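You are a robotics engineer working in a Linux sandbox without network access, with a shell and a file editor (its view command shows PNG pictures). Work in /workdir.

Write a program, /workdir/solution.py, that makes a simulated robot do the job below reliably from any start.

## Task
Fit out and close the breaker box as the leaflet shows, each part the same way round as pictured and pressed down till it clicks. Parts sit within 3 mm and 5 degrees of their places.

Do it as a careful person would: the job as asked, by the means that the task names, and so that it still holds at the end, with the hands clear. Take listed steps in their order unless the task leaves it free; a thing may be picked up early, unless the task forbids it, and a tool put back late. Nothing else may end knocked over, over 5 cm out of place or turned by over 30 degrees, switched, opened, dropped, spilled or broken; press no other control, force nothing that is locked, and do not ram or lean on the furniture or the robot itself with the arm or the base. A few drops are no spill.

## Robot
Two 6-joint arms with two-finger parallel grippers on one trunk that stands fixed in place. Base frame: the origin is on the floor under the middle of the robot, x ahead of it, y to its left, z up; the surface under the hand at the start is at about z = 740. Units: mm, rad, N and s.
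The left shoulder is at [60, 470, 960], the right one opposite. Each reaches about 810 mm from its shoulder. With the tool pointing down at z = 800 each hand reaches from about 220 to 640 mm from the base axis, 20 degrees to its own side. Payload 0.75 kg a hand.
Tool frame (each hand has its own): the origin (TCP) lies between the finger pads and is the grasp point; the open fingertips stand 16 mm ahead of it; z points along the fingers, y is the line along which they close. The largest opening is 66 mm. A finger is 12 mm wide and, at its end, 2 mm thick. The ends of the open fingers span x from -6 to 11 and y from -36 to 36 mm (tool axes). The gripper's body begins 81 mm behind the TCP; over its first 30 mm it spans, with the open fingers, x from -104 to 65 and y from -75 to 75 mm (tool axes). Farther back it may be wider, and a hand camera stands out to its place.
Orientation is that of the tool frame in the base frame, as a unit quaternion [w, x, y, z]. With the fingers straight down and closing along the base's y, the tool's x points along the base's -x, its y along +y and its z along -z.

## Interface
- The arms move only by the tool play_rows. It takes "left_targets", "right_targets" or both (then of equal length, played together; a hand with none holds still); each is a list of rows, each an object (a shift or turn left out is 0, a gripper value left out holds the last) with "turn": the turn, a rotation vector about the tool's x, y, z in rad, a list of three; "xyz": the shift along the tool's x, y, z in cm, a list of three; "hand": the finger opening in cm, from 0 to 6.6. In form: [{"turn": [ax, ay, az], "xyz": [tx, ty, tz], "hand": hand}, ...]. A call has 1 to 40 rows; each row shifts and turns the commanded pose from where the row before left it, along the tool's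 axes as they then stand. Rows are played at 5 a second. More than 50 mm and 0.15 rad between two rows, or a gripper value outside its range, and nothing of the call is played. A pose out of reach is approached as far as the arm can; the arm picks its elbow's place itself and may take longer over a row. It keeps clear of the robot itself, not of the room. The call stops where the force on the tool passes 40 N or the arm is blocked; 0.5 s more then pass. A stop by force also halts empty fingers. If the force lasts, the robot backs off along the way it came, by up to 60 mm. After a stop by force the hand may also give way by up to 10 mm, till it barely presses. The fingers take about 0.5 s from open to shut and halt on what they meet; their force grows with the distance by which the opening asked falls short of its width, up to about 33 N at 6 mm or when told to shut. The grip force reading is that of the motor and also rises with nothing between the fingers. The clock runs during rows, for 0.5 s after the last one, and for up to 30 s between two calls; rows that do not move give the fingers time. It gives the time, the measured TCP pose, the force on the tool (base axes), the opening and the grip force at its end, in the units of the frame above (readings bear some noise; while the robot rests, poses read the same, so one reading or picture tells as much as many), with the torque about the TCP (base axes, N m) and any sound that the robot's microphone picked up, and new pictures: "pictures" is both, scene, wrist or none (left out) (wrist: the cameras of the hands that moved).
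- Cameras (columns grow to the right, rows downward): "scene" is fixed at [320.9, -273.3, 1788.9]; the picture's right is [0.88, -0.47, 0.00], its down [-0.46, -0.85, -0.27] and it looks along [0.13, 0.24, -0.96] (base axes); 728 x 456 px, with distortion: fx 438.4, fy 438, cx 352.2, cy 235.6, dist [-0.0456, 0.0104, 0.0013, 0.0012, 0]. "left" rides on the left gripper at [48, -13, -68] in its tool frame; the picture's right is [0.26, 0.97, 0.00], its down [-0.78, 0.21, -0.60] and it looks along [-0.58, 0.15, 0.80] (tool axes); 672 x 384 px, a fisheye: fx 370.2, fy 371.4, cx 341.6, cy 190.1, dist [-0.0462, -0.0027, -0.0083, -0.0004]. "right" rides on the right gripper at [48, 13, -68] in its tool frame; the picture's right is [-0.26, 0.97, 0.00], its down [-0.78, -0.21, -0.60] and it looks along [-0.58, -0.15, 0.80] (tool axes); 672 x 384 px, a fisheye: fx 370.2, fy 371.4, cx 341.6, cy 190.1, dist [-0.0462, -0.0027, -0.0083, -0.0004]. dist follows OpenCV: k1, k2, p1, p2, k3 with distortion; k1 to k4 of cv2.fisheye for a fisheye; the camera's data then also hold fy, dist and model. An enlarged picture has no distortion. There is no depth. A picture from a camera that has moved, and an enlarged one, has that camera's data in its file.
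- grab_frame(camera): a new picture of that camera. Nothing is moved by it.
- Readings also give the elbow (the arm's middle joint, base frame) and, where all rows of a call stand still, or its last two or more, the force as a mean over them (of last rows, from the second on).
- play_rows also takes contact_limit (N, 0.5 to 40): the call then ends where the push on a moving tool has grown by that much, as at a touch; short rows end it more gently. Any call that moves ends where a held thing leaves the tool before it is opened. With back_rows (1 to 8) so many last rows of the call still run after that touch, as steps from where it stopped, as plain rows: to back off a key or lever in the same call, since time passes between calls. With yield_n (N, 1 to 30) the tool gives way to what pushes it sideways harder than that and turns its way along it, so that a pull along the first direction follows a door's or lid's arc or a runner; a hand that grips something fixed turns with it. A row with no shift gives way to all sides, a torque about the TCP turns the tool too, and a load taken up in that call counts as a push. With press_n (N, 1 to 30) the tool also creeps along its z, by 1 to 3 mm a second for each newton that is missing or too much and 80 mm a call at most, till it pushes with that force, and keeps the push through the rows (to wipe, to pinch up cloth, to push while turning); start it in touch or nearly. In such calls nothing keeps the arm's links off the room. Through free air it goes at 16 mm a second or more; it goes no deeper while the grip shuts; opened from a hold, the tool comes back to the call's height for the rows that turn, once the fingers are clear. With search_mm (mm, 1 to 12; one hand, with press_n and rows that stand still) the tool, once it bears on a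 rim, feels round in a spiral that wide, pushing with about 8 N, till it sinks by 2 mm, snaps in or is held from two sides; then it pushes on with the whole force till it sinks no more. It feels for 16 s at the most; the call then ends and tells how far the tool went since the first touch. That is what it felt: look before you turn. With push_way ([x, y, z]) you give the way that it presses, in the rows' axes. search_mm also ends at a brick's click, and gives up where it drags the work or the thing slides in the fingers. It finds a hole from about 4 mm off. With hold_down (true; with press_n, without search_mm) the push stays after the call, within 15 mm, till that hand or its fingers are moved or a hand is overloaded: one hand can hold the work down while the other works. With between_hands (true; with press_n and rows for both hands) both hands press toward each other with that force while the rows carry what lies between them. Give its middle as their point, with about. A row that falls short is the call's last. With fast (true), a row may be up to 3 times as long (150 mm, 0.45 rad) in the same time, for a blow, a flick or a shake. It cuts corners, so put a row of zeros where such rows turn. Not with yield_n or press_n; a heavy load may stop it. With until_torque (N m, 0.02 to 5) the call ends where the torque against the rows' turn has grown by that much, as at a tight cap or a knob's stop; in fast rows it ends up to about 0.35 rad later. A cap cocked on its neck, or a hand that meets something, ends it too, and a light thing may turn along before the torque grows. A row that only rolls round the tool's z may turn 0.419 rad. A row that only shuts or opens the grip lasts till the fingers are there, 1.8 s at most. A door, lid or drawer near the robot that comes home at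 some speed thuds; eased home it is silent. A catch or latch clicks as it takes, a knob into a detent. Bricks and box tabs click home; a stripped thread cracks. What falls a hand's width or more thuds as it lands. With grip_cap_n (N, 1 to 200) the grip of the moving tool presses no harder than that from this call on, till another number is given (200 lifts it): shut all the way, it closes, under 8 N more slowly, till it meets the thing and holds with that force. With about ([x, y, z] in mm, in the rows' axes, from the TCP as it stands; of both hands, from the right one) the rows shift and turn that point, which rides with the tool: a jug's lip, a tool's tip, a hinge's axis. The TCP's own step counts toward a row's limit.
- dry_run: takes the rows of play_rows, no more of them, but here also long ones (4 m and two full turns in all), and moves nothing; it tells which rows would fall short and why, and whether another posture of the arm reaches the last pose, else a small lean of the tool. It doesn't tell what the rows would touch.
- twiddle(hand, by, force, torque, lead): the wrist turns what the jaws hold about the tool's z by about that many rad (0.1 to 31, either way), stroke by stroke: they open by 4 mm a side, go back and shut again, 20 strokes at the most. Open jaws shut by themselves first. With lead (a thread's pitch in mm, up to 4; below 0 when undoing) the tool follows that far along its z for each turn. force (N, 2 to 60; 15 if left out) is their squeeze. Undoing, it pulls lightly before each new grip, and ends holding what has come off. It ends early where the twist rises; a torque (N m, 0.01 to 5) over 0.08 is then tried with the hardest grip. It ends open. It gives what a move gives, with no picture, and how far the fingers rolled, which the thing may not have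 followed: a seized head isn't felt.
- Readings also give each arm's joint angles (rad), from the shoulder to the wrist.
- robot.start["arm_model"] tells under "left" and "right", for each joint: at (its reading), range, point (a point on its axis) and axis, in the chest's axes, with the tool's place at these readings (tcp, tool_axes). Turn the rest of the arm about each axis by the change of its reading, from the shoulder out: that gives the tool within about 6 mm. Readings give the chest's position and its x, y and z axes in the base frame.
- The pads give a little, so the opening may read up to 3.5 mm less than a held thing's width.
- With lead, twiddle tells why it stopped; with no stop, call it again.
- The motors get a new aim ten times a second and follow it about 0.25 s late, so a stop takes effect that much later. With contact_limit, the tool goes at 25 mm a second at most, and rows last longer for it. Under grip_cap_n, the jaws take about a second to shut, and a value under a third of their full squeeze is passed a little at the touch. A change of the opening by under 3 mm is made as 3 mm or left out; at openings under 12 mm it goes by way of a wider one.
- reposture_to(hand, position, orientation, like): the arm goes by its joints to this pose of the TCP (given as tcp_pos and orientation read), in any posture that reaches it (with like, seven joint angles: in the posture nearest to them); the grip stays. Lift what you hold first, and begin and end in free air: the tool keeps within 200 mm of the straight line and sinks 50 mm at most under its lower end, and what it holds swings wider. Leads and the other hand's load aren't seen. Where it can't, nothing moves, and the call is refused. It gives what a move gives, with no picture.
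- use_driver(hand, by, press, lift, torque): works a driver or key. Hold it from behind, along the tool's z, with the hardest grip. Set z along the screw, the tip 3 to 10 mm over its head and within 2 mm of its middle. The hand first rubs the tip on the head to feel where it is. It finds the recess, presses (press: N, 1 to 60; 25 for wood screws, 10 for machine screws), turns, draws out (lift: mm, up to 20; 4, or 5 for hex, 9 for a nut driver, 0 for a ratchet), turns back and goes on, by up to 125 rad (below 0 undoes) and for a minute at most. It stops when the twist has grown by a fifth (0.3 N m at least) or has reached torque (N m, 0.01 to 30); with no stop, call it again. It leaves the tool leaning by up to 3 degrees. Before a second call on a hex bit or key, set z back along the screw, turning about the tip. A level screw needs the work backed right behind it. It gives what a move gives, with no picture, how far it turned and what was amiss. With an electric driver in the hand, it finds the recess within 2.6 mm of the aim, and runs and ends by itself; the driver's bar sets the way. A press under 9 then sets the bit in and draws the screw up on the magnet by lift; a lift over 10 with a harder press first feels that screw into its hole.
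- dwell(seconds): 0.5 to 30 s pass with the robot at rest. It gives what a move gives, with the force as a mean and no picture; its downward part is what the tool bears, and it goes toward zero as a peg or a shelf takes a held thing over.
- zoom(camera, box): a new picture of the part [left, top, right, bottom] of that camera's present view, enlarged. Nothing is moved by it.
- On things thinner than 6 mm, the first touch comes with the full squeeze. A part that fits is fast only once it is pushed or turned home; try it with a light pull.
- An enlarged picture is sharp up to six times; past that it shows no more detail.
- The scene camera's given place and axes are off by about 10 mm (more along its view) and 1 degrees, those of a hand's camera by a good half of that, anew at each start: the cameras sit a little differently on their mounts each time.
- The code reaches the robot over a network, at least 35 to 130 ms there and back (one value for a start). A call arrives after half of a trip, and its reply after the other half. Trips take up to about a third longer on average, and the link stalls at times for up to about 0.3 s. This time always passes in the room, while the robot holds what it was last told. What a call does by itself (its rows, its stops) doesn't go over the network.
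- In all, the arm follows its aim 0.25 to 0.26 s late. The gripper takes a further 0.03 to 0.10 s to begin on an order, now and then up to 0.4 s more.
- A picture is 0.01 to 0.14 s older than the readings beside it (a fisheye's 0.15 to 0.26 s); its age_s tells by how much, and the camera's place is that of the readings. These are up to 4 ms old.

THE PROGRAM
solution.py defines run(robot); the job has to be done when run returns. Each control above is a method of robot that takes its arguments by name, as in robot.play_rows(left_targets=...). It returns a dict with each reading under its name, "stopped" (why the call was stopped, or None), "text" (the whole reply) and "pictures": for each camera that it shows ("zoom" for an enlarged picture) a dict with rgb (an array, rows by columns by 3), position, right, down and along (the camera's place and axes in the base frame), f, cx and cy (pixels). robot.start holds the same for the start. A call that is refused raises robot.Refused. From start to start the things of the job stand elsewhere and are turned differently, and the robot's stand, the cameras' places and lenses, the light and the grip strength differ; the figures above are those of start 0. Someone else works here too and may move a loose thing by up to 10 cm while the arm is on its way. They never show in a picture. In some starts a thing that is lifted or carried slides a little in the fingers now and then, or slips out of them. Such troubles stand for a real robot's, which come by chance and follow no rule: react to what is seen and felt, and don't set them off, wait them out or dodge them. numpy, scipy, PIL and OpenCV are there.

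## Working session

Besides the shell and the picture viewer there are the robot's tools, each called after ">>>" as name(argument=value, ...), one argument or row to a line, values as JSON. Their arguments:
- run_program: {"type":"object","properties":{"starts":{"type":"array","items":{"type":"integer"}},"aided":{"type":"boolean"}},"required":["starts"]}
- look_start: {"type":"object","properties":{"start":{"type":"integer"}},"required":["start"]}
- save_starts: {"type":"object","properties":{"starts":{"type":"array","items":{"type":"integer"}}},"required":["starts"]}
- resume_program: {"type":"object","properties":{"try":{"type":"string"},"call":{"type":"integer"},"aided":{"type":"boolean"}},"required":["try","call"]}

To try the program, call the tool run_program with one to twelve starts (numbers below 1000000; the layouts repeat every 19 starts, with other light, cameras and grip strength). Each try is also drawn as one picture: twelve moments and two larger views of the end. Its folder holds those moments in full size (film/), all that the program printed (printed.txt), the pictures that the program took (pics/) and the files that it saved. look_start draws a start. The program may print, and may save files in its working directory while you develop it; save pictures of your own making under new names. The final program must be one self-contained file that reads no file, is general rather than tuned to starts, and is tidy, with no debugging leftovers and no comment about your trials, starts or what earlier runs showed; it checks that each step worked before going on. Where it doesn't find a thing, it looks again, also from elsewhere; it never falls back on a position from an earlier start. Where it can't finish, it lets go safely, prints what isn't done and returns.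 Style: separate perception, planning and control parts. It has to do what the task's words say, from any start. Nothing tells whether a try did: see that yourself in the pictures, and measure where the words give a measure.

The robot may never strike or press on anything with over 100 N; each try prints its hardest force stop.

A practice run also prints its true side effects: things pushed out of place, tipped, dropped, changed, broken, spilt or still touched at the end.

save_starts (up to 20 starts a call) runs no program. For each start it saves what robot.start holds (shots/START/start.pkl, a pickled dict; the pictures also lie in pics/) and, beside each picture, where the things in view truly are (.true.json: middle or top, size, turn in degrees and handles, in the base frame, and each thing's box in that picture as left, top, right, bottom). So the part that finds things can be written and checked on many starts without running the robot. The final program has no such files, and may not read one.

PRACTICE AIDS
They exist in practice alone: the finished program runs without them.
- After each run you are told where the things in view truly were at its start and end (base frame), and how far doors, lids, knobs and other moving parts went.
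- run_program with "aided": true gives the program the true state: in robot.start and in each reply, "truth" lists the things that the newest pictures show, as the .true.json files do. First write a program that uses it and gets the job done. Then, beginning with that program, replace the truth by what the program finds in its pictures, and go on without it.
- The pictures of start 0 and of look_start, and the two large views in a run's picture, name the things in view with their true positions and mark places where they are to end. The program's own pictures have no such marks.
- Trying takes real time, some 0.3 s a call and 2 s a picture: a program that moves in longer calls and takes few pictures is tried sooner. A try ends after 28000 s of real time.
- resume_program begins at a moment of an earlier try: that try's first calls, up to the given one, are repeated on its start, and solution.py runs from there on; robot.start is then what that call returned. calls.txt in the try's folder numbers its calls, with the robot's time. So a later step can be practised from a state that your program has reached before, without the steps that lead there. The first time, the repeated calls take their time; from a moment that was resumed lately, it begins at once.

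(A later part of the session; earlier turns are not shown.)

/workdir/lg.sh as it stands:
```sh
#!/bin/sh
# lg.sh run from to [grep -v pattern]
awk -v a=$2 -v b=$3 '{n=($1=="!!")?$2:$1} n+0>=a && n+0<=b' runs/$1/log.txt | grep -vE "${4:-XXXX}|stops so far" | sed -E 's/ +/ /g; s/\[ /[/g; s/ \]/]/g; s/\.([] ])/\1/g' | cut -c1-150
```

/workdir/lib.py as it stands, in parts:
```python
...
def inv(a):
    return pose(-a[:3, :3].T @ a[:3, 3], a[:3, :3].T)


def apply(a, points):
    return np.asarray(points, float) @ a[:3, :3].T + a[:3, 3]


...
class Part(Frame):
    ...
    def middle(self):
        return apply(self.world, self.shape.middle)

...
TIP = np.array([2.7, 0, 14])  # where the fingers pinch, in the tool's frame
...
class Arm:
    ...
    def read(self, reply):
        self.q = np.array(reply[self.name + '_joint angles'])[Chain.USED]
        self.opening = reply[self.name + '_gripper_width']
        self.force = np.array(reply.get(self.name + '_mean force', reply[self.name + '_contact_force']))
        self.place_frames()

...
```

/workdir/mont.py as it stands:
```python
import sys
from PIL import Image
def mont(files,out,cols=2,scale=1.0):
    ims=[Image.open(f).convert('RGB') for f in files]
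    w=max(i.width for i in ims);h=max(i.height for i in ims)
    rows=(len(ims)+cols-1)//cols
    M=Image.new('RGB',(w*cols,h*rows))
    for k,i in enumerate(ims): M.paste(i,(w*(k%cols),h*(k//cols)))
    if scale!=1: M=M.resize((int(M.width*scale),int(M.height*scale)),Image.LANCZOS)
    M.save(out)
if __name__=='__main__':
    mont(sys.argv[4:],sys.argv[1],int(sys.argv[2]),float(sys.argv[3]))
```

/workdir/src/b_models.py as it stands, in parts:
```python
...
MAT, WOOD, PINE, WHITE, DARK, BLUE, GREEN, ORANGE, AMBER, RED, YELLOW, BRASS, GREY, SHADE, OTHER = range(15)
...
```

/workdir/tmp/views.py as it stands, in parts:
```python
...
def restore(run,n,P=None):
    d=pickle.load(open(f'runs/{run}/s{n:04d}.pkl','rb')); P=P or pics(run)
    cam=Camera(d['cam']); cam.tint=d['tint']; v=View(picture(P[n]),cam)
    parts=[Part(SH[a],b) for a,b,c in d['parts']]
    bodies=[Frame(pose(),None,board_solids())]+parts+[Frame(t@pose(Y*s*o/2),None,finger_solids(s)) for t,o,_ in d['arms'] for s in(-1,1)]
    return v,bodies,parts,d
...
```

```bash
cd /workdir && python3 tmp/ins.py "black" "029" | grep "029/115"; a=$(grep "SETBACK" runs/029_start115/log.txt | cut -d' ' -f1); ./lg.sh 029_start115 $((a-135)) $((a+60)) "glance|  fit|held|survey|travel|lifted|shift in|lower|press (1|22|26)|at grasp|lined up" | cut -c1-110 | head -60; a=$(grep "SETBACK" runs/029_start130/log.txt | head -1| cut -d' ' -f1); ./lg.sh 029_start130 $((a-25)) $((a+65)) "glance|  fit|held|survey|lifted|shift in|press" | cut -c1-120 | head -40
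```

```text
029/115 674 bla l 569 LL(-0.7,-3.4,11)w11w12w11w9w6w5L(-2.2,-4.4,8)w5(0.5,-1.3,2)pop*18[0.3,0.1,-1.3]pppT(1.7,-0.6,-2)ppppppp(2.7,0.5,-1)pppppppT(1.9,-0.4,-1)pppppppT(1.2,-0.1,-2)pppppppT(1.4,-0.5,-3)pppppppT(2.4,0.6,-2)pppppppSB
029/115 897 bla r 438 LTTTT
029/115 951 bla r 566 LL(1.7,0.0,2)w2pp*18[1.4,-0.0,1.3]
029/115 1017 bla l 564 LL(-1.1,-2.3,1)pp*18[-0.4,-1.0,-0.0]o*
 !! 733 ['heard: pop'] None
 !! 734 ['heard: snap'] None
737 press 30.00 [0.9 0.3 -0.9] [0.4 -2.8 30] 44.40
754 press 21.50 [1 1.5 -2.4] [9.1 -6.7 22.5] 0.00
755 press 25.33 [0.5 1.9 -3.2] [3.4 -2.5 25.6] 0.00
756 press 29.17 [0.5 1.9 -3.2] [11.5 -11 28.1] 0.00
757 press 33.00 [1 1.5 -2.4] [11.6 -10.9 31.6] 0.00
774 press 21.50 [1.6 2.5 -1.6] [9.1 -5.7 22.6] 0.00
775 press 25.33 [0.9 2.6 -2.3] [2.7 -0.9 25.3] 0.00
776 press 29.17 [1.6 3.4 -2.4] [3.6 -1.6 29] 0.00
777 press 33.00 [0.6 2.8 -2.5] [5.9 -4.7 31.7] 0.00
797 press 21.50 [1.6 0.7 -1.2] [8.7 -5 20.2] 0.00
798 press 25.33 [0.2 0.7 -1.7] [9.7 -7.3 25.1] 0.00
799 press 29.17 [0.2 0.7 -1.7] [0.2 0.1 25.6] 0.00
800 press 33.00 [0.4 1 -1.8] [8.8 -7.9 31.8] 0.00
819 press 21.50 [1 -0.2 -2] [6.7 -4.7 18.8] 0.00
820 press 25.33 [-1 0.3 -2.6] [1.6 -1.7 22] 0.00
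821 press 29.17 [-0.2 1 -2.1] [-6.4 5.1 25.1] 0.00
822 press 33.00 [-0.6 0.7 -2.7] [0 -0.5 28.2] 0.00
839 press 21.50 [1 -1 -3.1] [1.6 -0.8 22.7] 0.00
840 press 25.33 [0.1 -0.2 -3.6] [-0.4 0.1 21.7] 0.00
841 press 29.17 [0.6 0.5 -3.6] [3.1 -2.5 25.2] 0.00
842 press 33.00 [-0.1 1.1 -3.7] [-3.9 3.5 28.5] 0.00
861 press 21.50 [0.6 1.7 -1.3] [5.3 -5.6 23] 0.00
862 press 25.33 [0.6 3.3 -1.9] [8 -4.7 26.6] 0.00
863 press 29.17 [0.2 3.1 -2] [7.9 -5.9 31.3] 0.00
864 press 33.00 [0.1 3.1 -2] [7.5 -5.3 33.4] 0.00
866 SETBACK the black breaker does not click 
873 base? 0.51 0.47 [-0.7 0.8 0.1] <base [-23 19 24] t0> v873
884 base? 0.51 0.47 [-0.8 0.8 0.1] <base [-23 19 24] t0> v884
889 lying <black b [-23 16 45] t0/0 err [0.4 0.1 0.2] dy-1> v889 right 45.00 0.02
893 gripped 45.00 44.10 [0.9 -0.6 -0.9]
897 carrying <black b [-21 15 75] t1/0 err [1 0.3 -0.3] dy-1> v897
897 put True [-66.4 -348.5 8.9] [0 -1 0]
901 carrying <black b [-85 -318 21] t91/91 err [0.2 -0.2 0.6]> v901
920 gripped 3.00 2.70 [0.3 1.2 0.4]
921 haul [0 0 0] [2.1 3.3 -1.7] [-13 11.4 1.6] 3.00
922 haul [-1.3 -2 1] [3.2 1.9 0.4] [-3.2 5 0.7] 2.70
923 haul [-3.2 -3.1 0.8] [1.6 1 -0.2] [11 -8.6 -7.9] 2.70
924 haul [-3.2 -3.1 0.8] [2.4 0.6 1.7] [14.7 -10.4 -6.9] 2.70
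925 haul [-4.6 -3.4 -0.2] [2.2 1.4 0.4] [15.3 -10.7 -6] 2.70
926 haul [-5.9 -4.3 -0.5] [1.3 2.1 -0] [15.7 -11.5 -5.3] 2.70
426 carrying <earth b [-59 -299 46] t2/0 err [0.9 -0.1 1.5] dy0> v426
426 put False [-94.5 -187.5 0] [0 0 1]
428 travel right [-1.4 0 -1.8] reach 532.86
430 carrying <earth b [-96 -187 26] t0/1 err [0.3 -0.4 0] dy-0> v430
430 lined up [-1.2 0.1 -1]
431 lower 8.54 [-0.7 -0.3 8.3] [-2.4 -1.3 2.9]
432 lower 6.03 [-1.1 -0.6 4.5] [-6 -5.4 2.7]
433 lower 3.52 [-0.8 -0.4 4.6] [-6.8 -5.2 0.7]
434 lower 1.01 [0.2 0.3 1] [-4.7 -4.1 5.9]
435 lower -1.50 [1.3 1.3 1.1] [0 0 6.3]
441 travel right [-0.2 1.2 1.3] reach 372.26
444 travel left [-0.3 -1.2 -0.8] reach 565.83
446 lying <earth b [-94 -187 15] t1/0 err [0.4 -0.8 -0.1] dy0> v446 left 12.00 5.28
449 lower 5.23 [0.8 -0.5 7.6] [-4 8.9 4.5]
450 lower 2.61 [0.8 -1 6.6] [-6.9 13.4 10]
451 lower 0.00 [0.7 -1.4 5.5] [-6.3 11 10.7]
451 at grasp [0.7 -1.4 5.5] [-6.3 11 10.7]
457 travel left [-0.1 0.3 2.6] reach 371.06
458 base? 0.51 0.48 [0.4 -0.2 0] <base [-54 0 25] t3> v458
470 base? 0.51 0.48 [0.4 -0.2 0] <base [-54 0 25] t3> v470
473 travel right [-0.8 -0 -1.5] reach 536.27
475 lying <earth b [-94 -187 15] t0/0 err [-0.2 -0.6 0.2] dy0> v475 right 12.00 10.30
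477 lower 5.43 [-0.1 -0.4 3.5] [-7.5 -9.9 3.2]
477 lower 2.72 [-0.1 -0.4 3.5] [-7.5 -9.9 3.2]
478 lower 0.00 [0.1 -0.3 -0.2] [-2.1 -2.3 2.2]
478 at grasp [0.1 -0.3 -0.2] [-2.1 -2.3 2.2]
479 gripped 12.00 10.80 [-0.1 0.1 -0.4]
482 carrying <earth b [-95 -186 44] t2/0 err [-0.6 0.5 -0.7] dy0> v482
482 put False [-93 -186 0] [0 0 1]
484 travel right [-0.3 -0.3 0.2] reach 479.36
486 carrying <earth b [-94 -186 27] t1/2 err [-0.6 0.1 0] dy0> v486
486 lined up [-0.7 -0 0]
487 lower 9.30 [-0.7 0.6 9.2] [-3.6 -2.4 3.6]
488 lower 6.60 [-0.9 0.6 5.7] [-3.3 -2.2 4.3]
489 lower 3.90 [-1.5 0.2 3] [-5.2 -3.7 3.5]
490 lower 1.20 [-1.4 0.4 0.7] [-7 -6 4.2]
491 lower -1.50 [-1.6 0.3 -0.4] [-7.8 -6.9 8.2]
497 travel right [0.6 1.1 0.8] reach 372.33
500 travel left [0.4 -1.1 0.4] reach 565.51
502 lying <earth b [-94 -185 15] t1/0 err [-0.3 -0.2 0.3] dy0> v502 left 52.00 6.61
```

```bash
cd /workdir && ./lg.sh 029_start115 674 735 "  fit|held|survey|lifted|shift in|press" | cut -c1-120 | head -50; ls runs/029_start115/v06[7-9]* runs/029_start115/v07[0-3]*
```

```text
674 glance left 0.52 763 [-0.6 -0.2 -0.7] base [-17.2 0.9 4] [0.3 3 0.2]
674 carrying <black b [-64 230 65] t0/0 err [-0.1 0.1 -0.4] dy0> v674
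674 put True [-16.9 0.4 8.9] [-0.1 0 1]
676 travel left [-1.6 -0.7 -2.2] reach 569.65
679 glance left 0.56 914 [0.4 -0 -0.6] base [-17.3 0.8 4.1] [0.1 2.9 0.3]
679 carrying <black b [-15 -4 117] t3/3 err [-0.1 0.1 -0.2] dy0> v679
679 lined up [0.1 0.6 -3.7]
686 glance left 0.55 1045 [0.6 -0.3 0.2] base [-17.7 1.1 4.2] [0.1 2.9 0]
686 carrying <black b [-16 -3 56] t3/3 err [0.4 -0.5 -0.9] dy-0> v686
694 lined up [-0.2 -1 1.4]
695 lower 8.72 [-0.5 -3 11.5] [18 -11.9 -4.7]
696 lower 6.04 [-0.7 -3.4 10.7] [-14.3 7.7 6.9]
697 wiggle 0 [-1.5 -3.1 11.2] [15.7 -12.9 -1.3] 44.10
698 wiggle 1.50 [-3.6 -3.6 11.6] [14.2 -11 -1.9] 44.10
699 wiggle 2.50 [-4.5 -1.6 11.1] [13.7 -9.2 1] 44.10
700 wiggle 3.50 [-3.3 0.1 9.4] [15 -10.5 0.6] 44.10
701 wiggle 1.50 [-2.9 -0.1 5.8] [12.4 -8.6 0.8] 44.10
702 lower 3.23 [-1.6 -2 5.7] [-14.3 9.4 6.4]
703 lower 0.62 [-0.8 -2.8 6.2] [-7.6 4.7 8.1]
704 wiggle 3 [-0.6 0.3 4.6] [15.2 -10.5 2.1] 44.10
707 base? 0.45 0.47 [-2.4 6.4 0.9] <base [-20 7 24] t1/0 err [0.1 0.4 1] dy0> v707
709 glance left 0.56 1053 [-0.1 -0.1 -0.2] base [-19.3 7.2 5.1] [0.1 0.3 -1.9]
709 carrying <black b [-19 3 50] t2/2 err [0.8 -0.5 -0.8] dy0> v709
716 glance left 0.56 1043 [-0 -0.6 0.1] base [-19.7 8.5 5.1] [0.1 0.3 -1.7]
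716 carrying <black b [-20 5 56] t1/1 err [1 -1 -0.5] dy-0> v716
724 lined up [-1.3 -1.6 1]
725 lower 8.44 [-1.6 -2.7 9.2] [-13.4 5.5 6.1]
726 lower 5.83 [-2.2 -4.6 9.6] [-9.2 2.3 4.5]
727 lower 3.22 [-2.2 -4.4 7.8] [-9 2.6 7.4]
728 wiggle 0 [-0.5 0.5 5.2] [14.8 -12.6 -2.6] 44.10
729 lower 2.80 [-0.6 0 2.7] [-13.7 8.3 5.7]
730 lower 0.40 [0.1 -1.1 2.5] [-13.7 8.9 8.8]
731 lower -2.00 [0.5 -1.3 2.5] [-13.2 8.3 7.2]
 !! 733 ['heard: pop'] None
 !! 734 ['heard: snap'] None
runs/029_start115/v0674.jpg
runs/029_start115/v0679.jpg
runs/029_start115/v0686.jpg
runs/029_start115/v0707.jpg
runs/029_start115/v0709.jpg
runs/029_start115/v0716.jpg
```

```bash
cd /workdir && cat > tmp/x.py <<'E'
exec(open('tmp/views.py').read())
for run,n in (('029_start115',686),('028_start114',598),('029_start115',1017)):
    try: v,b,parts,d=restore(run,n)
    except Exception as e: print(e); continue
    tool,op,_=[a for a in d['arms'] if a[2]][0]; print(run,n,op); print(tool[:3])
    held=min(parts,key=lambda p:np.linalg.norm(p.middle-apply(tool,TIP))); print('tip in part',apply(inv(held.world)@tool,TIP))
    for p in parts:
        if p is not held and p.shape.material==WHITE and 40<p.shape.radius<70 and abs(p.middle[1])<100:
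            for s in p.shape.solids:
                w=apply(p.world,s.vertices)
                if w[:,2].max()>65: print(p.shape.name,w.min(0).round(),w.max(0).round(), 'in tool', apply(inv(tool),w)[w[:,2]>w[:,2].mean()].round()[:4].tolist())
E
python3 - < tmp/x.py | cut -c1-220; python3 mont.py tmp/m.png 2 1 runs/029_start115/v0686.jpg runs/028_start114/v0625.jpg; grep -n "def finger_solids" -A14 src/b_models.py; grep -n "def module_solids" -A14 src/b_models.py
```

```text
029_start115 686 44.1
[[  0.03  -1.    -0.05 -14.28]
 [ -0.77   0.01  -0.63  11.48]
 [  0.63   0.06  -0.77  81.25]]
tip in part [-0.17  4.36 51.26]
main switch [-38.  64.  46.] [  8. 100.  74.] in tool [[-46.0, 22.0, -27.0], [-73.0, 22.0, -50.0], [-46.0, -23.0, -27.0], [-73.0, -23.0, -50.0]]
main switch [-31.  66.  73.] [-14.  98.  74.] in tool [[-47.0, 17.0, -28.0], [-47.0, 17.0, -28.0], [-72.0, 17.0, -48.0], [-72.0, 17.0, -48.0]]
main switch [-30.  67.  74.] [-21.  97.  80.] in tool [[-44.0, 15.0, -34.0], [-67.0, 15.0, -53.0], [-44.0, 7.0, -34.0], [-67.0, 8.0, -53.0]]
safety switch [-38.  28.  46.] [ 8. 64. 74.] in tool [[-18.0, 22.0, -4.0], [-46.0, 22.0, -27.0], [-18.0, -23.0, -4.0], [-46.0, -23.0, -27.0]]
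safety switch [-31.  30.  73.] [-14.  62.  74.] in tool [[-20.0, 17.0, -5.0], [-20.0, 17.0, -6.0], [-44.0, 17.0, -26.0], [-44.0, 17.0, -26.0]]
safety switch [-30.  31.  73.] [-21.  61.  80.] in tool [[-16.0, 15.0, -11.0], [-39.0, 15.0, -30.0], [-16.0, 7.0, -11.0], [-39.0, 7.0, -30.0]]
orange breaker [-38.  10.  46.] [ 8. 28. 74.] in tool [[-4.0, 22.0, 7.0], [-18.0, 22.0, -4.0], [-4.0, -23.0, 7.0], [-18.0, -23.0, -4.0]]
orange breaker [-31.  12.  73.] [-14.  26.  74.] in tool [[-6.0, 17.0, 6.0], [-6.0, 17.0, 6.0], [-16.0, 17.0, -3.0], [-16.0, 17.0, -3.0]]
orange breaker [-30.  13.  73.] [-21.  25.  80.] in tool [[-2.0, 15.0, 0.0], [-12.0, 15.0, -7.0], [-2.0, 7.0, 0.0], [-12.0, 7.0, -7.0]]
028_start114 598 44.2
[[ -0.04   1.    -0.03 -12.18]
 [  0.77   0.01  -0.64  11.64]
 [ -0.64  -0.05  -0.77  88.72]]
tip in part [-0.17  4.58 58.2 ]
main switch [-38.  64.  46.] [  8. 100.  75.] in tool [[50.0, -23.0, -22.0], [78.0, -23.0, -45.0], [50.0, 22.0, -21.0], [78.0, 22.0, -44.0]]
main switch [-31.  66.  73.] [-13.  98.  74.] in tool [[52.0, -18.0, -23.0], [52.0, -18.0, -23.0], [76.0, -18.0, -43.0], [76.0, -18.0, -43.0]]
main switch [-30.  67.  74.] [-21.  97.  81.] in tool [[48.0, -16.0, -28.0], [72.0, -16.0, -48.0], [48.0, -8.0, -28.0], [71.0, -8.0, -48.0]]
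safety switch [-38.  28.  46.] [ 8. 64. 75.] in tool [[23.0, -24.0, 1.0], [50.0, -23.0, -22.0], [22.0, 21.0, 2.0], [50.0, 22.0, -21.0]]
safety switch [-32.  30.  73.] [-14.  62.  74.] in tool [[24.0, -18.0, 0.0], [24.0, -18.0, -0.0], [49.0, -18.0, -20.0], [48.0, -18.0, -20.0]]
safety switch [-30.  31.  74.] [-21.  61.  81.] in tool [[21.0, -17.0, -5.0], [44.0, -16.0, -25.0], [21.0, -9.0, -5.0], [44.0, -8.0, -25.0]]
orange breaker [-38.  10.  46.] [ 8. 28. 74.] in tool [[9.0, -24.0, 13.0], [22.0, -24.0, 1.0], [9.0, 21.0, 13.0], [22.0, 21.0, 2.0]]
orange breaker [-32.  12.  73.] [-14.  26.  74.] in tool [[10.0, -19.0, 12.0], [10.0, -19.0, 11.0], [21.0, -19.0, 3.0], [21.0, -19.0, 3.0]]
orange breaker [-30.  13.  74.] [-21.  25.  81.] in tool [[7.0, -17.0, 6.0], [16.0, -17.0, -2.0], [7.0, -9.0, 6.0], [16.0, -9.0, -2.0]]
029_start115 1017 44.1
[[   0.64   -0.      0.77 -131.84]
 [  -0.     -1.     -0.    143.08]
 [   0.77   -0.     -0.64   88.25]]
tip in part [-0.1  -1.36 51.49]
main switch [-37.  62.  46.] [10. 98. 75.] in tool [[52.0, 81.0, 83.0], [51.0, 45.0, 83.0], [79.0, 80.0, 119.0], [78.0, 44.0, 119.0]]
main switch [-30.  64.  73.] [-12.  96.  75.] in tool [[55.0, 79.0, 87.0], [55.0, 79.0, 87.0], [55.0, 47.0, 87.0], [55.0, 47.0, 87.0]]
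main switch [-29.  65.  74.] [-20.  95.  81.] in tool [[61.0, 78.0, 85.0], [61.0, 48.0, 84.0], [66.0, 78.0, 91.0], [66.0, 48.0, 91.0]]
safety switch [-36.  26.  46.] [10. 62. 75.] in tool [[52.0, 117.0, 84.0], [52.0, 81.0, 83.0], [79.0, 116.0, 120.0], [79.0, 80.0, 119.0]]
safety switch [-30.  28.  73.] [-12.  60.  74.] in tool [[55.0, 115.0, 88.0], [55.0, 115.0, 88.0], [55.0, 83.0, 87.0], [55.0, 83.0, 87.0]]
safety switch [-28.  29.  74.] [-19.  59.  81.] in tool [[61.0, 114.0, 85.0], [61.0, 84.0, 85.0], [66.0, 114.0, 92.0], [66.0, 84.0, 91.0]]
orange breaker [-36.   8.  46.] [11. 26. 74.] in tool [[52.0, 135.0, 84.0], [52.0, 117.0, 84.0], [79.0, 134.0, 120.0], [79.0, 116.0, 120.0]]
orange breaker [-29.  10.  73.] [-11.  24.  74.] in tool [[55.0, 133.0, 88.0], [55.0, 133.0, 88.0], [55.0, 119.0, 88.0], [55.0, 119.0, 88.0]]
orange breaker [-28.  11.  74.] [-19.  23.  81.] in tool [[62.0, 132.0, 86.0], [61.0, 120.0, 86.0], [66.0, 132.0, 92.0], [66.0, 120.0, 92.0]]
black breaker [-36. -10.  46.] [11.  8. 74.] in tool [[52.0, 153.0, 84.0], [52.0, 135.0, 84.0], [79.0, 152.0, 120.0], [79.0, 134.0, 120.0]]
black breaker [-29.  -8.  73.] [-11.   6.  74.] in tool [[55.0, 151.0, 89.0], [56.0, 151.0, 88.0], [55.0, 137.0, 88.0], [55.0, 137.0, 88.0]]
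black breaker [-27.  -7.  74.] [-19.   5.  81.] in tool [[62.0, 150.0, 86.0], [62.0, 138.0, 86.0], [66.0, 150.0, 92.0], [66.0, 138.0, 92.0]]
112:def finger_solids(side):
113-    """A finger, lofted through sections (z, x from and to, y from and to); it shuts at y = 0."""
114-    sections = ((16.5, -2.3, 7.7, 0.3, 2), (-15, -13.4, 13.9, 3.3, 16.3),
115-                (-48, -25, 21, 6.5, 31), (-81, -25, 21, 6.5, 31))
116-    rings = [[(x, side * y, s[0]) for x in s[1:3] for y in s[3:]] for s in sections]
117-    return [Solid(np.vstack(rings[:2]), DARK), Solid(np.vstack(rings[1:]), DARK, traced=False)]
118-
119-
120-def prism(outline, y, material=OTHER):
121-    """An outline in x and z, drawn out between two values of y."""
122-    return Solid([(x, end, z) for x, z in outline for end in y], material, traced=False)
123-
124-
125-def gripper_solids():
126-    """Rail, the two cameras, housing and wrist."""
76:def module_solids(width, colour):
77-    w = width / 2 - 0.1
78-    return [box(41, w, (6, 38), WHITE), box(22.5, w, (38, 64), WHITE),
79-            box((-41, -18), w, (0, 6), WHITE), box((18, 41), w, (0, 6), WHITE),
80-            box((-17.2, 0.7), w - 2.1, (64, 64.1), DARK), box((-15.4, -7.5), w - 2.8, (64, 70.5), colour)]
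81-
82-
83-def bar_solids(colour):
84-    return [box(5.85, 25.85, (0, 21.8), colour), box(4, 24, (21.8, 30), BRASS)]
85-
86-
87-def entry_solids():
88-    boss = [(x, 6.6 * np.cos(a), 9 + 6.6 * np.sin(a)) for x in (-6.9, 6.9) for a in np.arange(12) * 30 * DEG]
89-    return ([box((s * 2.2, s * 6.8), 16.8, (0.2, 17.8), DARK) for s in (-1, 1)]
90-            + [box(2.2, 13, (0.2, 17.8), DARK), Solid(boss, GREY)])
```

View /workdir/tmp/m.png

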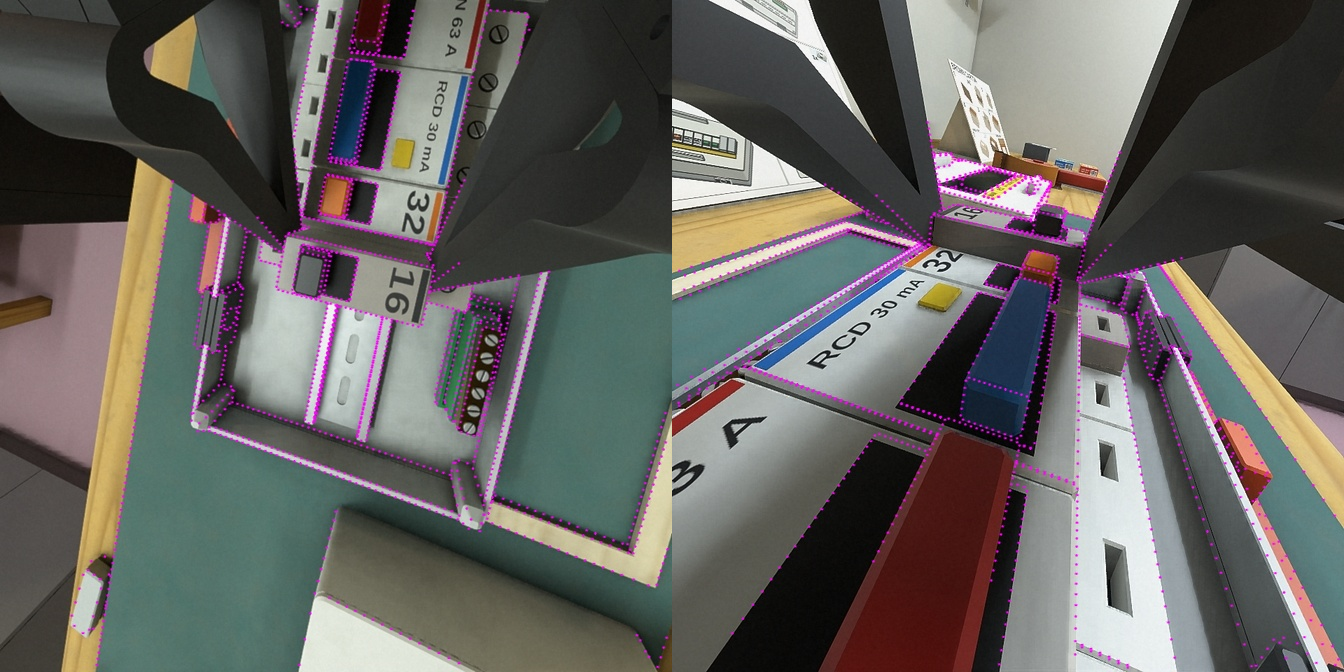

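```bash
cd /workdir && ls && wc -l src/*.py && cat src/g_plan.py
```

```text
armfit.py
armfit0.py
armfit1.py
ba.py
ba2.py
bak
base0.py
dev.py
ed.py
exp0.py
fake.py
fitfric.py
jl.py
lg.sh
lib.py
mk.sh
mkdev.sh
mkexp.sh
mkfinal.py
mont.py
old
pic.sh
pics
rp.py
runs
shots
solution.py
src
start0
t1.py
t10.py
t2.py
t3.py
t4.py
t7.py
t8.py
t9.py
tmp
util.py
   102 src/a_geometry.py
   300 src/b_models.py
   128 src/c_kinematics.py
   342 src/d_vision.py
   279 src/e_search.py
   284 src/f_scene.py
   439 src/g_plan.py
   267 src/h_arm.py
   316 src/i_skills.py
   193 src/j_job.py
  2650 total


# ======================================================================================
# Planning
# ======================================================================================

TIP = np.array([2.7, 0, 14])  # where the fingers pinch, in the tool's frame
LONGEST_REACH = 586           # from shoulder to wrist


def tool_at(point, closing, approach):
    """The tool's pose with its tip at a point."""
    return pose(point, np.stack([np.cross(closing, approach), closing, approach], -1)) @ pose(-TIP)


def leaning_tool(point, bearing, lean, roll):
    """The tool pointing down and by lean toward the bearing, rolled about itself (all in degrees)."""
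    turn = rot(Z * bearing * DEG) @ rot(-Y * lean * DEG) @ rot(-Z * roll * DEG)
    return tool_at(point, turn[:, 1], -turn[:, 2])


def finger_cloud():
    levels = (16.5, 14, 11, 7, 3, -2, -8, -15, -23, -32, -42, -52, -64)
    sections = {-77: (-21, 22, 6, 30), -51: (-26, 28, 6, 30), -20: (-15, 19, 4, 21), 16.5: (-2.3, 7.7, 0.1, 2)}
    points = []
    for z in levels:
        x0, x1, y0, y1 = (np.interp(z, list(sections), column) for column in zip(*sections.values()))
        points += itertools.product(np.linspace(x0, x1, 3 if z > 0 else 5), (y0, y1), [z])
    return np.vstack([np.array(points) * (1, side, 1) for side in (-1, 1)])


FINGER_CLOUD = finger_cloud()
BODY_CLOUD = np.vstack([np.r_[s.vertices, scatter_points(s, 1 / 400)[0]] for s in gripper_solids()])


def finger_points(tools, openings):
    x, y, z = apply_all(tools, FINGER_CLOUD)
    outward = np.float32(np.sign(FINGER_CLOUD[:, 1]) * np.reshape(openings, (-1, 1)) / 2)
    return [c + outward * np.float32(tools[:, i, 1:2]) for i, c in enumerate((x, y, z))]


def within_solids(points, solids, margin):
    inside = False
    for solid in solids:
        low, high = solid.vertices.min(0) - margin, solid.vertices.max(0) + margin
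        inside = inside | np.all([(c > a) & (c < b) for c, a, b in zip(points, low, high)], axis=0).any(1)
    return inside


class Grasps(NamedTuple):
    """Tool poses in a part's frame, and the width and the cost of each."""
    tools: np.ndarray
    widths: np.ndarray
    costs: np.ndarray
    caution: float = 1

    @property
    def tips(self):
        return self.tools[:, :3] @ np.r_[TIP, 1]


@functools.cache
def grasps_of(shape):
    """The grasps that pinch two opposite faces."""
    pad = np.array([(x, 0, z) for x in (-1, 2.7, 6.4) for z in np.arange(5, 16.5)])
    rows = []
    for axis, (low, high) in shape.grips:
        closing, u, v = np.roll(np.eye(3), -axis, 0)
        middle, half = (low + high) / 2, (high - low) / 2
        for a, b, angle, way in itertools.product((0, -1, 1), (0, -1, 1), np.arange(0, 360, 10) * DEG, (1, -1)):
            offset, approach = a * u + b * v, np.cos(angle) * u + np.sin(angle) * v
            if offset @ approach > 0.6:
                continue
            tool = tool_at(middle + offset * np.maximum(half / 2, half - 8), way * closing, approach)
            touching = apply(tool, pad)[(abs(apply(tool, pad) - middle) < half).all(1)]
            if len(touching) > 0.2 * len(pad):
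                lever = np.linalg.norm(np.cross(touching.mean(0) - shape.middle, closing))
                rows.append((tool, 2 * half[axis], 2 * (1 - len(touching) / len(pad)) ** 2 + 0.015 * lever))
    tools, widths, costs = map(np.array, zip(*rows))
    free = ~(within_solids(finger_points(tools, widths + 1.5), shape.solids, 0.5)
             | within_solids(finger_points(tools, widths + 10), shape.solids, 0.5)
             | within_solids(apply_all(tools, BODY_CLOUD), shape.solids, 7))
    for margin in (2.5, 4.5):
        costs += 1.5 * within_solids(finger_points(tools, widths + 10), shape.solids, margin)
    return Grasps(tools[free], widths[free], costs[free])


def posture_costs(arm, tools, caution=1, strain=1):
    """How awkward each pose is for the arm; infinite where it cannot get there and rise from there."""
    q, reach = arm.model.solve(tools)
    raised, raised_reach = arm.model.solve(shifted(tools, 35 * Z))
    low, high = arm.chain.limits.T + caution * np.outer((1, -1), [0.12, 0.03, 0.12, 0.12, 0.12, 0.15])
    good = ((q > low) & (q < high) & (raised > low) & (raised < high) & (abs(raised - q) < 0.55 - 0.2 * caution)).all(-1)
    good &= (reach > 230) & (np.maximum(reach, raised_reach) < LONGEST_REACH + 8 * (1 - caution))
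    good &= (q[..., 4] > 0.12 + 0.13 * caution) & (abs(q[..., 3]) < 2.5 - 0.3 * caution)
    cost = (strain * (np.maximum(reach - 530, 0) / 40) ** 2 + 4 * np.maximum(0.5 - q[..., 4], 0)
            + 1.0 * (1 + tools[..., 2, 2]) + 0.03 * q[..., 5] ** 2)
    return np.where(good, cost, np.inf)


class Room:
    """Tells how much room the hand has among the things on the table."""

    MARGINS = ((0.8, 0.7, np.inf), (3, 2, 1.5), (6, 3, 0.4))  # sideways, downward, cost if not kept

    def __init__(self, relief):
        self.relief = relief
        self.layers = [relief.widened(by).ravel() for by in (0.8, 3, 6, 10, 16)]

    def costs(self, tools, openings):
        x, y, z = finger_points(tools, openings)
        bx, by, bz = apply_all(tools, BODY_CLOUD)
        fingers, body, cost = Relief.cells(x, y), Relief.cells(bx, by), 0
        for i, (sideways, downward, penalty) in enumerate(self.MARGINS):
            tight = ((z - self.layers[i][fingers] < downward).sum(1)
                     + 2 * (bz - self.layers[i + 2][body] < 4 + 2 * sideways).sum(1))
            cost = cost + np.where(tight > 0, penalty * np.minimum(0.5 + tight / 12, 1.6), 0)
        return cost

    def opening(self, tool, width):
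        """The widest opening, within reason, that is no tighter a fit than the narrowest."""
        options = np.minimum(width + np.array([16, 11, 6]), 66)
        return options[np.argmin(self.costs(np.array([tool] * 3), options) + (0, 0.5, 1.2))]

    def grasp_costs(self, arms, grasps, places, strain=1):
        """Costs, by place, arm and grasp, of holding a part that lies in each of the places."""
        result = np.full((len(places), len(arms), len(grasps.tools)), np.inf, np.float32)
        strain = np.broadcast_to(strain, len(grasps.tools))
        for row, place in zip(result, places):
            up = place[2, :3] @ grasps.tools[:, :3, :3]
            some = np.flatnonzero((up[:, 2] < -0.3) & (abs(up[:, 1]) < 0.6))
            tools = place @ grasps.tools[some]
            cost = np.array([posture_costs(arm, tools, grasps.caution, strain[some]) for arm in arms])
            cost += grasps.costs[some] / 2 + 4 * up[some, 1] ** 2
            reached = np.isfinite(cost).any(0)
            row[:, some[reached]] = cost[:, reached] + self.costs(tools[reached], grasps.widths[some[reached]] + 6)
        return result

    def fitting_costs(self, arms, grasps, places):
        """The same for pressing it home, which goes best from over its middle; a stretched arm leans a tall part over."""
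        lever, strain = abs(np.cross(grasps.tips, grasps.tools[:, :3, 1])[:, 2]), 1 + (grasps.tips[:, 2] / 40) ** 4
        return 1.5 * self.grasp_costs(arms, grasps, places, strain) + 0.06 * lever + 0.003 * lever ** 2

    def releasing_costs(self, hold, places):
        """The places, each raised by the little that the fingers need to let go there, and their costs."""
        drops = np.array([0, 3, 6, 10])
        costs = np.array([self.grasp_costs([hold.arm], hold.grasps, shifted(places, drop * Z)).ravel() + 3 * drop for drop in drops])
        return shifted(places, drops[costs.argmin(0), None] * Z), costs.min(0)

    def parking_places(self, shape):
        """Poses in which a part can be put down on the free, flat parts of the board."""
        space = cv2.distanceTransform(np.uint8(abs(self.relief.heights) < 0.5), cv2.DIST_L2, 5) * Relief.CELL
        places, rating, result = Relief.places(), np.minimum(space, 50) + 0.01 * space, []
        while len(result) < 16 and rating.max() > 16:
            spot = places.reshape(-1, 2)[rating.argmax()]
            rating[np.linalg.norm(places - spot, axis=-1) < 55] = 0
            result.append(pose([*spot, 0], shape.parks) @ pose(-shape.middle))
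        result = np.concatenate(result)
        x, y, z = apply_all(result, shape.skin)
        result = shifted(result, -z.min(1)[:, None] * Z)[space.ravel()[Relief.cells(x, y)].min(1) > 7]
        rails = (abs(places - BUSBAR_RAILS[:2]) < (9, 56)).all(-1)
        if shape is BUSBAR and (self.relief.heights[rails] < 9).all():
            result = np.concatenate([result, pose(BUSBAR_RAILS, YAWS[::6]) @ pose(-X)])
        return result

    def nearest_place(self, part, hold):
        """A place to put a held part down in."""
        places, costs = self.releasing_costs(hold, np.concatenate(self.parking_places(part.shape) @ part.shape.swaps[:, None]))
        if np.isinf(costs.min(initial=np.inf)):
            raise Setback(f'there is no place for the {part.shape.name}')
        return places[np.argmin(costs + np.linalg.norm(places[:, :3, 3] - part.middle, axis=1) / 100)]

    def gap_below(self, tool, opening, load):
        x, y, z = apply(tool, hand_cloud(opening, load)).T
        return (z - self.layers[2][Relief.cells(x, y)]).min()

    def headroom(self, tool, opening, load):
        """How far above a pose the hand and its load are well clear of everything."""
        return max(-self.gap_below(tool, opening, load), 0) + 12

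    def route(self, arm, goal, opening, lowest):
        """Joint waypoints from where the arm is to the goal: straight up, across, straight down."""
        points, best = hand_cloud(opening, arm.load), (-np.inf, None)
        for height in range(lowest, 240, 20):
            up, down = (rise(arm, tool, height - apply(tool, points)[:, 2].min()) for tool in (arm.tool, goal))
            across = np.linspace(up[-1], down[-1], 40)
            x, y, z = apply_all(np.array([arm.model.forward(q) for q in across]), points)
            best = max(best, ((z - self.layers[4][Relief.cells(x, y)]).min(), (up, down[::-1])), key=lambda r: r[0])
            if best[0] > 18:
                break
        if best[0] < 0:
            raise Setback('there is no free way for the arm')
        return best[1]


def hand_cloud(opening, load):
    fingers = FINGER_CLOUD + np.sign(FINGER_CLOUD) * Y * opening / 2
    return np.vstack([fingers, BODY_CLOUD] + ([apply(load.local, load.shape.skin)] if load else []))


def within_reach(arm, tool, reach=LONGEST_REACH):
    """The pose drawn in level toward the shoulder as far as need be."""
    wrist = apply(tool, -arm.chain.hand * Z) - arm.model.shoulder[:3, 3]
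    out = wrist * (1, 1, 0)
    return shifted(tool, -unit(out) * max(np.linalg.norm(out) - np.sqrt(reach ** 2 - wrist[2] ** 2), 0))


def rise(arm, tool, height):
    """Joint angles along the way up from a pose."""
    heights = np.linspace(0, max(height, 0), int(np.ceil(max(height, 0) / 15)) + 1)
    return [arm.joints_for(within_reach(arm, shifted(tool, h * Z), LONGEST_REACH + 4)) for h in heights]


class Hold(NamedTuple):
    """An arm's grasp on a part."""
    arm: 'Arm'
    grasp: np.ndarray
    width: float
    cost: float

    @property
    def grasps(self):
        return Grasps(self.grasp[None], np.array([self.width]), np.zeros(1), 0.5)


def cheapest_hold(arms, grasps, costs):
    arm, grasp = np.unravel_index(costs.argmin(), costs.shape)
    return Hold(arms[arm], grasps.tools[grasp], grasps.widths[grasp], costs.min())


class Transfer:
    """The cheapest ways to bring a part to one of some goals.

    Where no single hold does it well, the part is put down on the way, to be taken by another
    grasp or by the other hand.
    """

    DETOUR = 3

    def __init__(self, room, arms, part, goals, pressed):
        self.room, self.arms, self.part, self.shape, self.goals = room, arms, part, part.shape, goals
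        self.grasps, self.goal_costs = grasps_of(part.shape), room.fitting_costs if pressed else room.grasp_costs
        self.direct = self.goal_costs(arms, self.grasps, goals).min(0, initial=np.inf)

    def detours(self):
        """The places on the way, the cost of going on from each, and that of going on from each hold."""
        places = self.room.parking_places(self.shape)
        costs, holding = self.room.grasp_costs(self.arms, self.grasps, places), np.float32(self.direct)
        tools = self.grasps.tools
        alike = KDTree(tools.reshape(-1, 16)).query((self.shape.swaps[:, None] @ tools).reshape(-1, len(tools), 16))[1]
        for _ in range(6):
            onward = (costs + holding).min((1, 2)) + self.DETOUR
            holding = np.minimum(holding, (costs + onward[:, None, None]).min(0, initial=np.inf))[:, alike].min(1)
        return (places @ self.shape.swaps[:, None]).reshape(-1, 4, 4), np.tile(onward, len(alike)), holding

    @property
    def cost(self):
        return self.take(self.part.world).cost

    def needs_both_hands(self):
        taking = self.room.grasp_costs(self.arms, self.grasps, self.part.world[None])[0]
        return np.isfinite(self.direct).any() and np.isinf(taking.min(1) + self.direct.min(1)).all()

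    def take(self, placed, like=None):
        """The best hold on the part as it lies; one that resembles the given hold is preferred."""
        costs = self.room.grasp_costs(self.arms, self.grasps, placed[None])[0]
        if like:
            costs[self.arms.index(like.arm)] -= 1.5 * np.exp(-((self.grasps.tools - like.grasp)[:, :3, :3] ** 2).sum((1, 2)))
        for grasp in self.part.missed:
            costs += 3 * np.exp(-((self.grasps.tools - grasp)[:, :3, :3] ** 2).sum((1, 2)) / 2)
        hold = cheapest_hold(self.arms, self.grasps, costs + self.direct)
        if hold.cost > costs.min() + self.direct.min() + self.DETOUR:
            hold = cheapest_hold(self.arms, self.grasps, costs + self.detours[2])
        return hold

    def put(self, hold):
        """Where the part goes next from a hold, and whether that is a goal."""
        direct = self.goal_costs([hold.arm], hold.grasps, self.goals).ravel()
        if direct.min() > self.direct.min() + self.DETOUR:
            places, costs = self.room.releasing_costs(hold, self.detours[0])
            costs += np.minimum(self.detours[1], 1000)
            if costs.min(initial=np.inf) < direct.min():
                return places[costs.argmin()], False
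        if np.isinf(direct.min()):
            raise Setback(f'there is no place for the {self.shape.name}')
        return self.goals[direct.argmin()], True


def tipped(base, rise):
    """The base's pose with its front raised."""
    return base @ pose(78 * X, rot(Y * rise / 156)) @ pose(-78 * X)


def drawn_out(distance):
    """The base's pose when it is drawn toward the robot: it rides on the nest's rim, then on the busbar's rails too."""
    x = NEST[0, 3] - distance
    slope = 0 if distance < 4 else min(4 / max(x + 102, 1), 4 / 81.5)
    return pose([x, 0, 4 - slope * (x + 24) if slope else 0], rot(Y * slope))


def on_rails(station):
    return station[0, 3] + BASE.low[0] < BUSBAR_RAILS[0]


STATIONS = [drawn_out(distance) for distance in (0, 40, 70, 110, 145)]  # at none can a cable entry catch on the rails


def plan_stations(scene):
    """For each line of the leaflet, where the base is to stand so that an arm reaches that place well."""
    costs = np.zeros((len(LEAFLET), len(STATIONS)))
    for column, station in enumerate(STATIONS):
        relief = Relief([Part(BASE, station)], scene.fixtures)
        for row, (shape, place) in enumerate(LEAFLET):
            goal = station @ pose(place)
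            ways = Room(relief).fitting_costs(scene.arms, grasps_of(shape)._replace(caution=1.3), goal[None])
            best = np.sort(ways, axis=None)[:6]
            costs[row, column] = max(best[0], np.minimum(best, 12).mean())
            relief = Relief([Part(shape, goal)], relief.heights)
    trace('station costs', *costs.T.clip(0, 99).round().astype(int))
    costs = np.maximum(np.minimum(costs, 50) - 2, 0) ** 2 + (0, 0.05, 0.1, 1.5, 8)
    change = np.array([[6 * (a is not b) + 12 * (on_rails(a) != on_rails(b)) for a in STATIONS] for b in STATIONS])
    ways = [(cost, []) for cost in change[0]]
    for row in costs:
        ways = [min((total + change[old, new] + row[new], way + [new]) for old, (total, way) in enumerate(ways))
                for new in range(len(STATIONS))]
    way = min((total + back, way) for back, (total, way) in zip(change[0], ways))[1]
    return {line: STATIONS[i] for line, i in zip(LEAFLET, way)}


def transfer_to_seat(scene, part, place, station):
    """How a part would get to its place in the base, were that at a station."""
    here, scene.base.local = scene.base.local, station
    room, scene.base.local = Room(scene.relief(part)), here
    return Transfer(room, scene.arms, part, station @ pose(place) @ part.shape.swaps, True)


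def plan_fitting(scene, line, station):
    """The transfer of the part that lies best for a line of the leaflet; one that lies in the base goes first."""
    transfers = [transfer_to_seat(scene, part, line[1], station) for part in scene.loose(line[0])]
    return min(transfers, key=lambda t: min(t.cost, 99) - 100 * swept_by_base(station, t.part.middle[:2], 8))


def plan_other_station(scene, line):
    """A station next to where the base is at which a line can be done, or None."""
    nearest = sorted(STATIONS, key=lambda station: apart(station, scene.base.local)[0])[1:3]
    return next((station for station in nearest if np.isfinite(plan_fitting(scene, line, station).cost)), None)


def plan_clearing(scene, station, stations):
    """A transfer that has to be made before the base goes to a station, or None.

    A part is moved if it lies in the base's way, or if it has to change hands and the base would leave no room for that.
    """
    for (shape, place), its_station in stations.items():
        for part in scene.loose(shape):
            in_the_way = swept_by_base(station, apply(part.world, shape.skin)[:, :2], 4).any()
            if in_the_way or its_station is station and on_rails(station):
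                later = transfer_to_seat(scene, part, place, station)
                if in_the_way or later.needs_both_hands():
                    places, onward, _ = later.detours
                    free = ~swept_by_base(scene.base.local, np.stack(apply_all(places, shape.skin)[:2], -1), 10).any(1)
                    places, onward = places[free], onward[free]
                    for slack in (2, 6, 15) + (np.inf,) * bool(in_the_way):
                        good = places[onward <= onward.min(initial=np.inf) + slack]
                        transfer = Transfer(Room(scene.relief(part)), scene.arms, part, good, False)
                        if np.isfinite(transfer.cost) or np.isinf(slack):
                            return transfer
    return None


def plan_base_hold(scene, handle, station):
    """A hold on the base, or on the cover on it, that serves both here and at the station."""
    grasps, costs = grasps_of(handle.shape), 0
    for base in (scene.base.local, station):
        carry = base @ inv(scene.base.local)
        fitted = [Part(p.shape, carry @ p.world) for p in scene.parts if scene.base in p.chain() and p is not handle]
        room = Room(Relief(fitted, scene.relief(scene.base).heights))
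        costs = costs + room.grasp_costs(scene.arms, grasps, carry @ handle.world[None])[0]
    return cheapest_hold(scene.arms, grasps, costs + 0.05 * abs(grasps.tips[:, 1]))


@functools.cache
def touches():
    """The shut fingers, ending just over the origin at all leans."""
    tools = np.array([leaning_tool(7 * Z, bearing, lean, roll) for bearing in range(-90, 91, 15)
                      for lean in range(0, 61, 10) for roll in (-90, 0, 90)])
    return Grasps(tools, np.full(len(tools), -6), 4 * (1 + tools[:, 2, 2]))


def plan_touch(scene, point):
    """An arm and a pose in which its shut fingers end just over a point."""
    hold = cheapest_hold(scene.arms, touches(), Room(scene.relief()).grasp_costs(scene.arms, touches(), pose(point)[None])[0])
    return hold._replace(grasp=shifted(hold.grasp, point))


def pushes_on(part):
    """Level pushes on a lying part: where each begins, its stroke, and the pose in which it leaves the part."""
    points = (apply(part.world, part.shape.skin) - part.middle) * (1, 1, 0)
    for (way, side, _), share, length in itertools.product(YAWS.transpose(0, 2, 1), (0.12, 0.5, 0.88), (18, 40)):
        lever = np.interp(share, (0, 1), ((points @ side).min(), (points @ side).max()))
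        start = contact = lever * side + (points @ way + 10 * np.maximum(abs(points @ side - lever) - 6, 0)).min() * way
        turn = np.eye(3)
        for _ in range(4):
            turn = rot(np.cross(contact, way * length / 4) / (0.3 * part.shape.radius ** 2 + start @ start)) @ turn
            contact = turn @ start
        start = start + part.middle
        yield start, way * length, pose(start + way * length, turn) @ pose(-start) @ part.world


def plan_nudge(scene, transfer):
    """A push that leaves a part easier to take: the arm, the shut fingers' pose at its start, and its stroke."""
    part, room, best = transfer.part, transfer.room, (np.inf, None)
    starts, strokes, outcomes = map(np.array, zip(*pushes_on(part)))
    outcomes, around = lay_down(part.shape, outcomes, room.relief.heights)[0], Room(scene.relief())
    middles = outcomes[:, :3] @ np.r_[part.shape.middle, 1]
    costs = np.minimum([transfer.take(outcome).cost for outcome in outcomes], 60)
    costs += 0.3 * np.maximum(middles[:, 2] - part.middle[2] - 2, 0) ** 2
    costs += 0.3 * np.maximum(abs(middles[:, :2]) - (130, 380), 0).sum(1)
    costs += 0.03 * np.min([np.linalg.norm(middles - arm.model.shoulder[:3, 3], axis=1) for arm in scene.arms], axis=0)
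    for i, run_up in itertools.product(np.argsort(costs)[:24], (8, 16, 24, 32, 44)):
        way = np.linspace(starts[i] - run_up * unit(strokes[i]), starts[i] + strokes[i] - (run_up - 7) * unit(strokes[i]), 3)
        way[:, 2] = max(room.layers[2][Relief.cells(*way.T[:2])].max(), apply(part.world, part.shape.corners)[:, 2].min() + 2,
                        part.middle[2] - 10)
        total = around.grasp_costs(scene.arms, touches(), pose(way[:1]))[0] + costs[i] + 0.4 * run_up
        if total.min() < best[0]:
            hold = cheapest_hold(scene.arms, touches(), total + room.grasp_costs(scene.arms, touches(), pose(way[1:])).max(0))
            if hold.cost < best[0] and way[0, 2] < part.middle[2] + 2:
                best = (hold.cost, (hold.arm, shifted(hold.grasp, way[0]), way[-1] - way[0]))
                trace('  nudge?', hold.cost, costs[i], way[0], way[-1] - way[0], hold.grasp[:3, 2])
                plan_nudge.outcome = outcomes[i]  # DEV
    if best[1] is None:
        raise Setback(f'there is no getting at the {part.shape.name}')
    return best[1]


def swept_by_base(station, points, margin):
    """Which of the points (x, y) the base covers at a station."""
    return (abs(points - station[:2, 3]) < BASE.high[:2] + margin).all(-1)
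```

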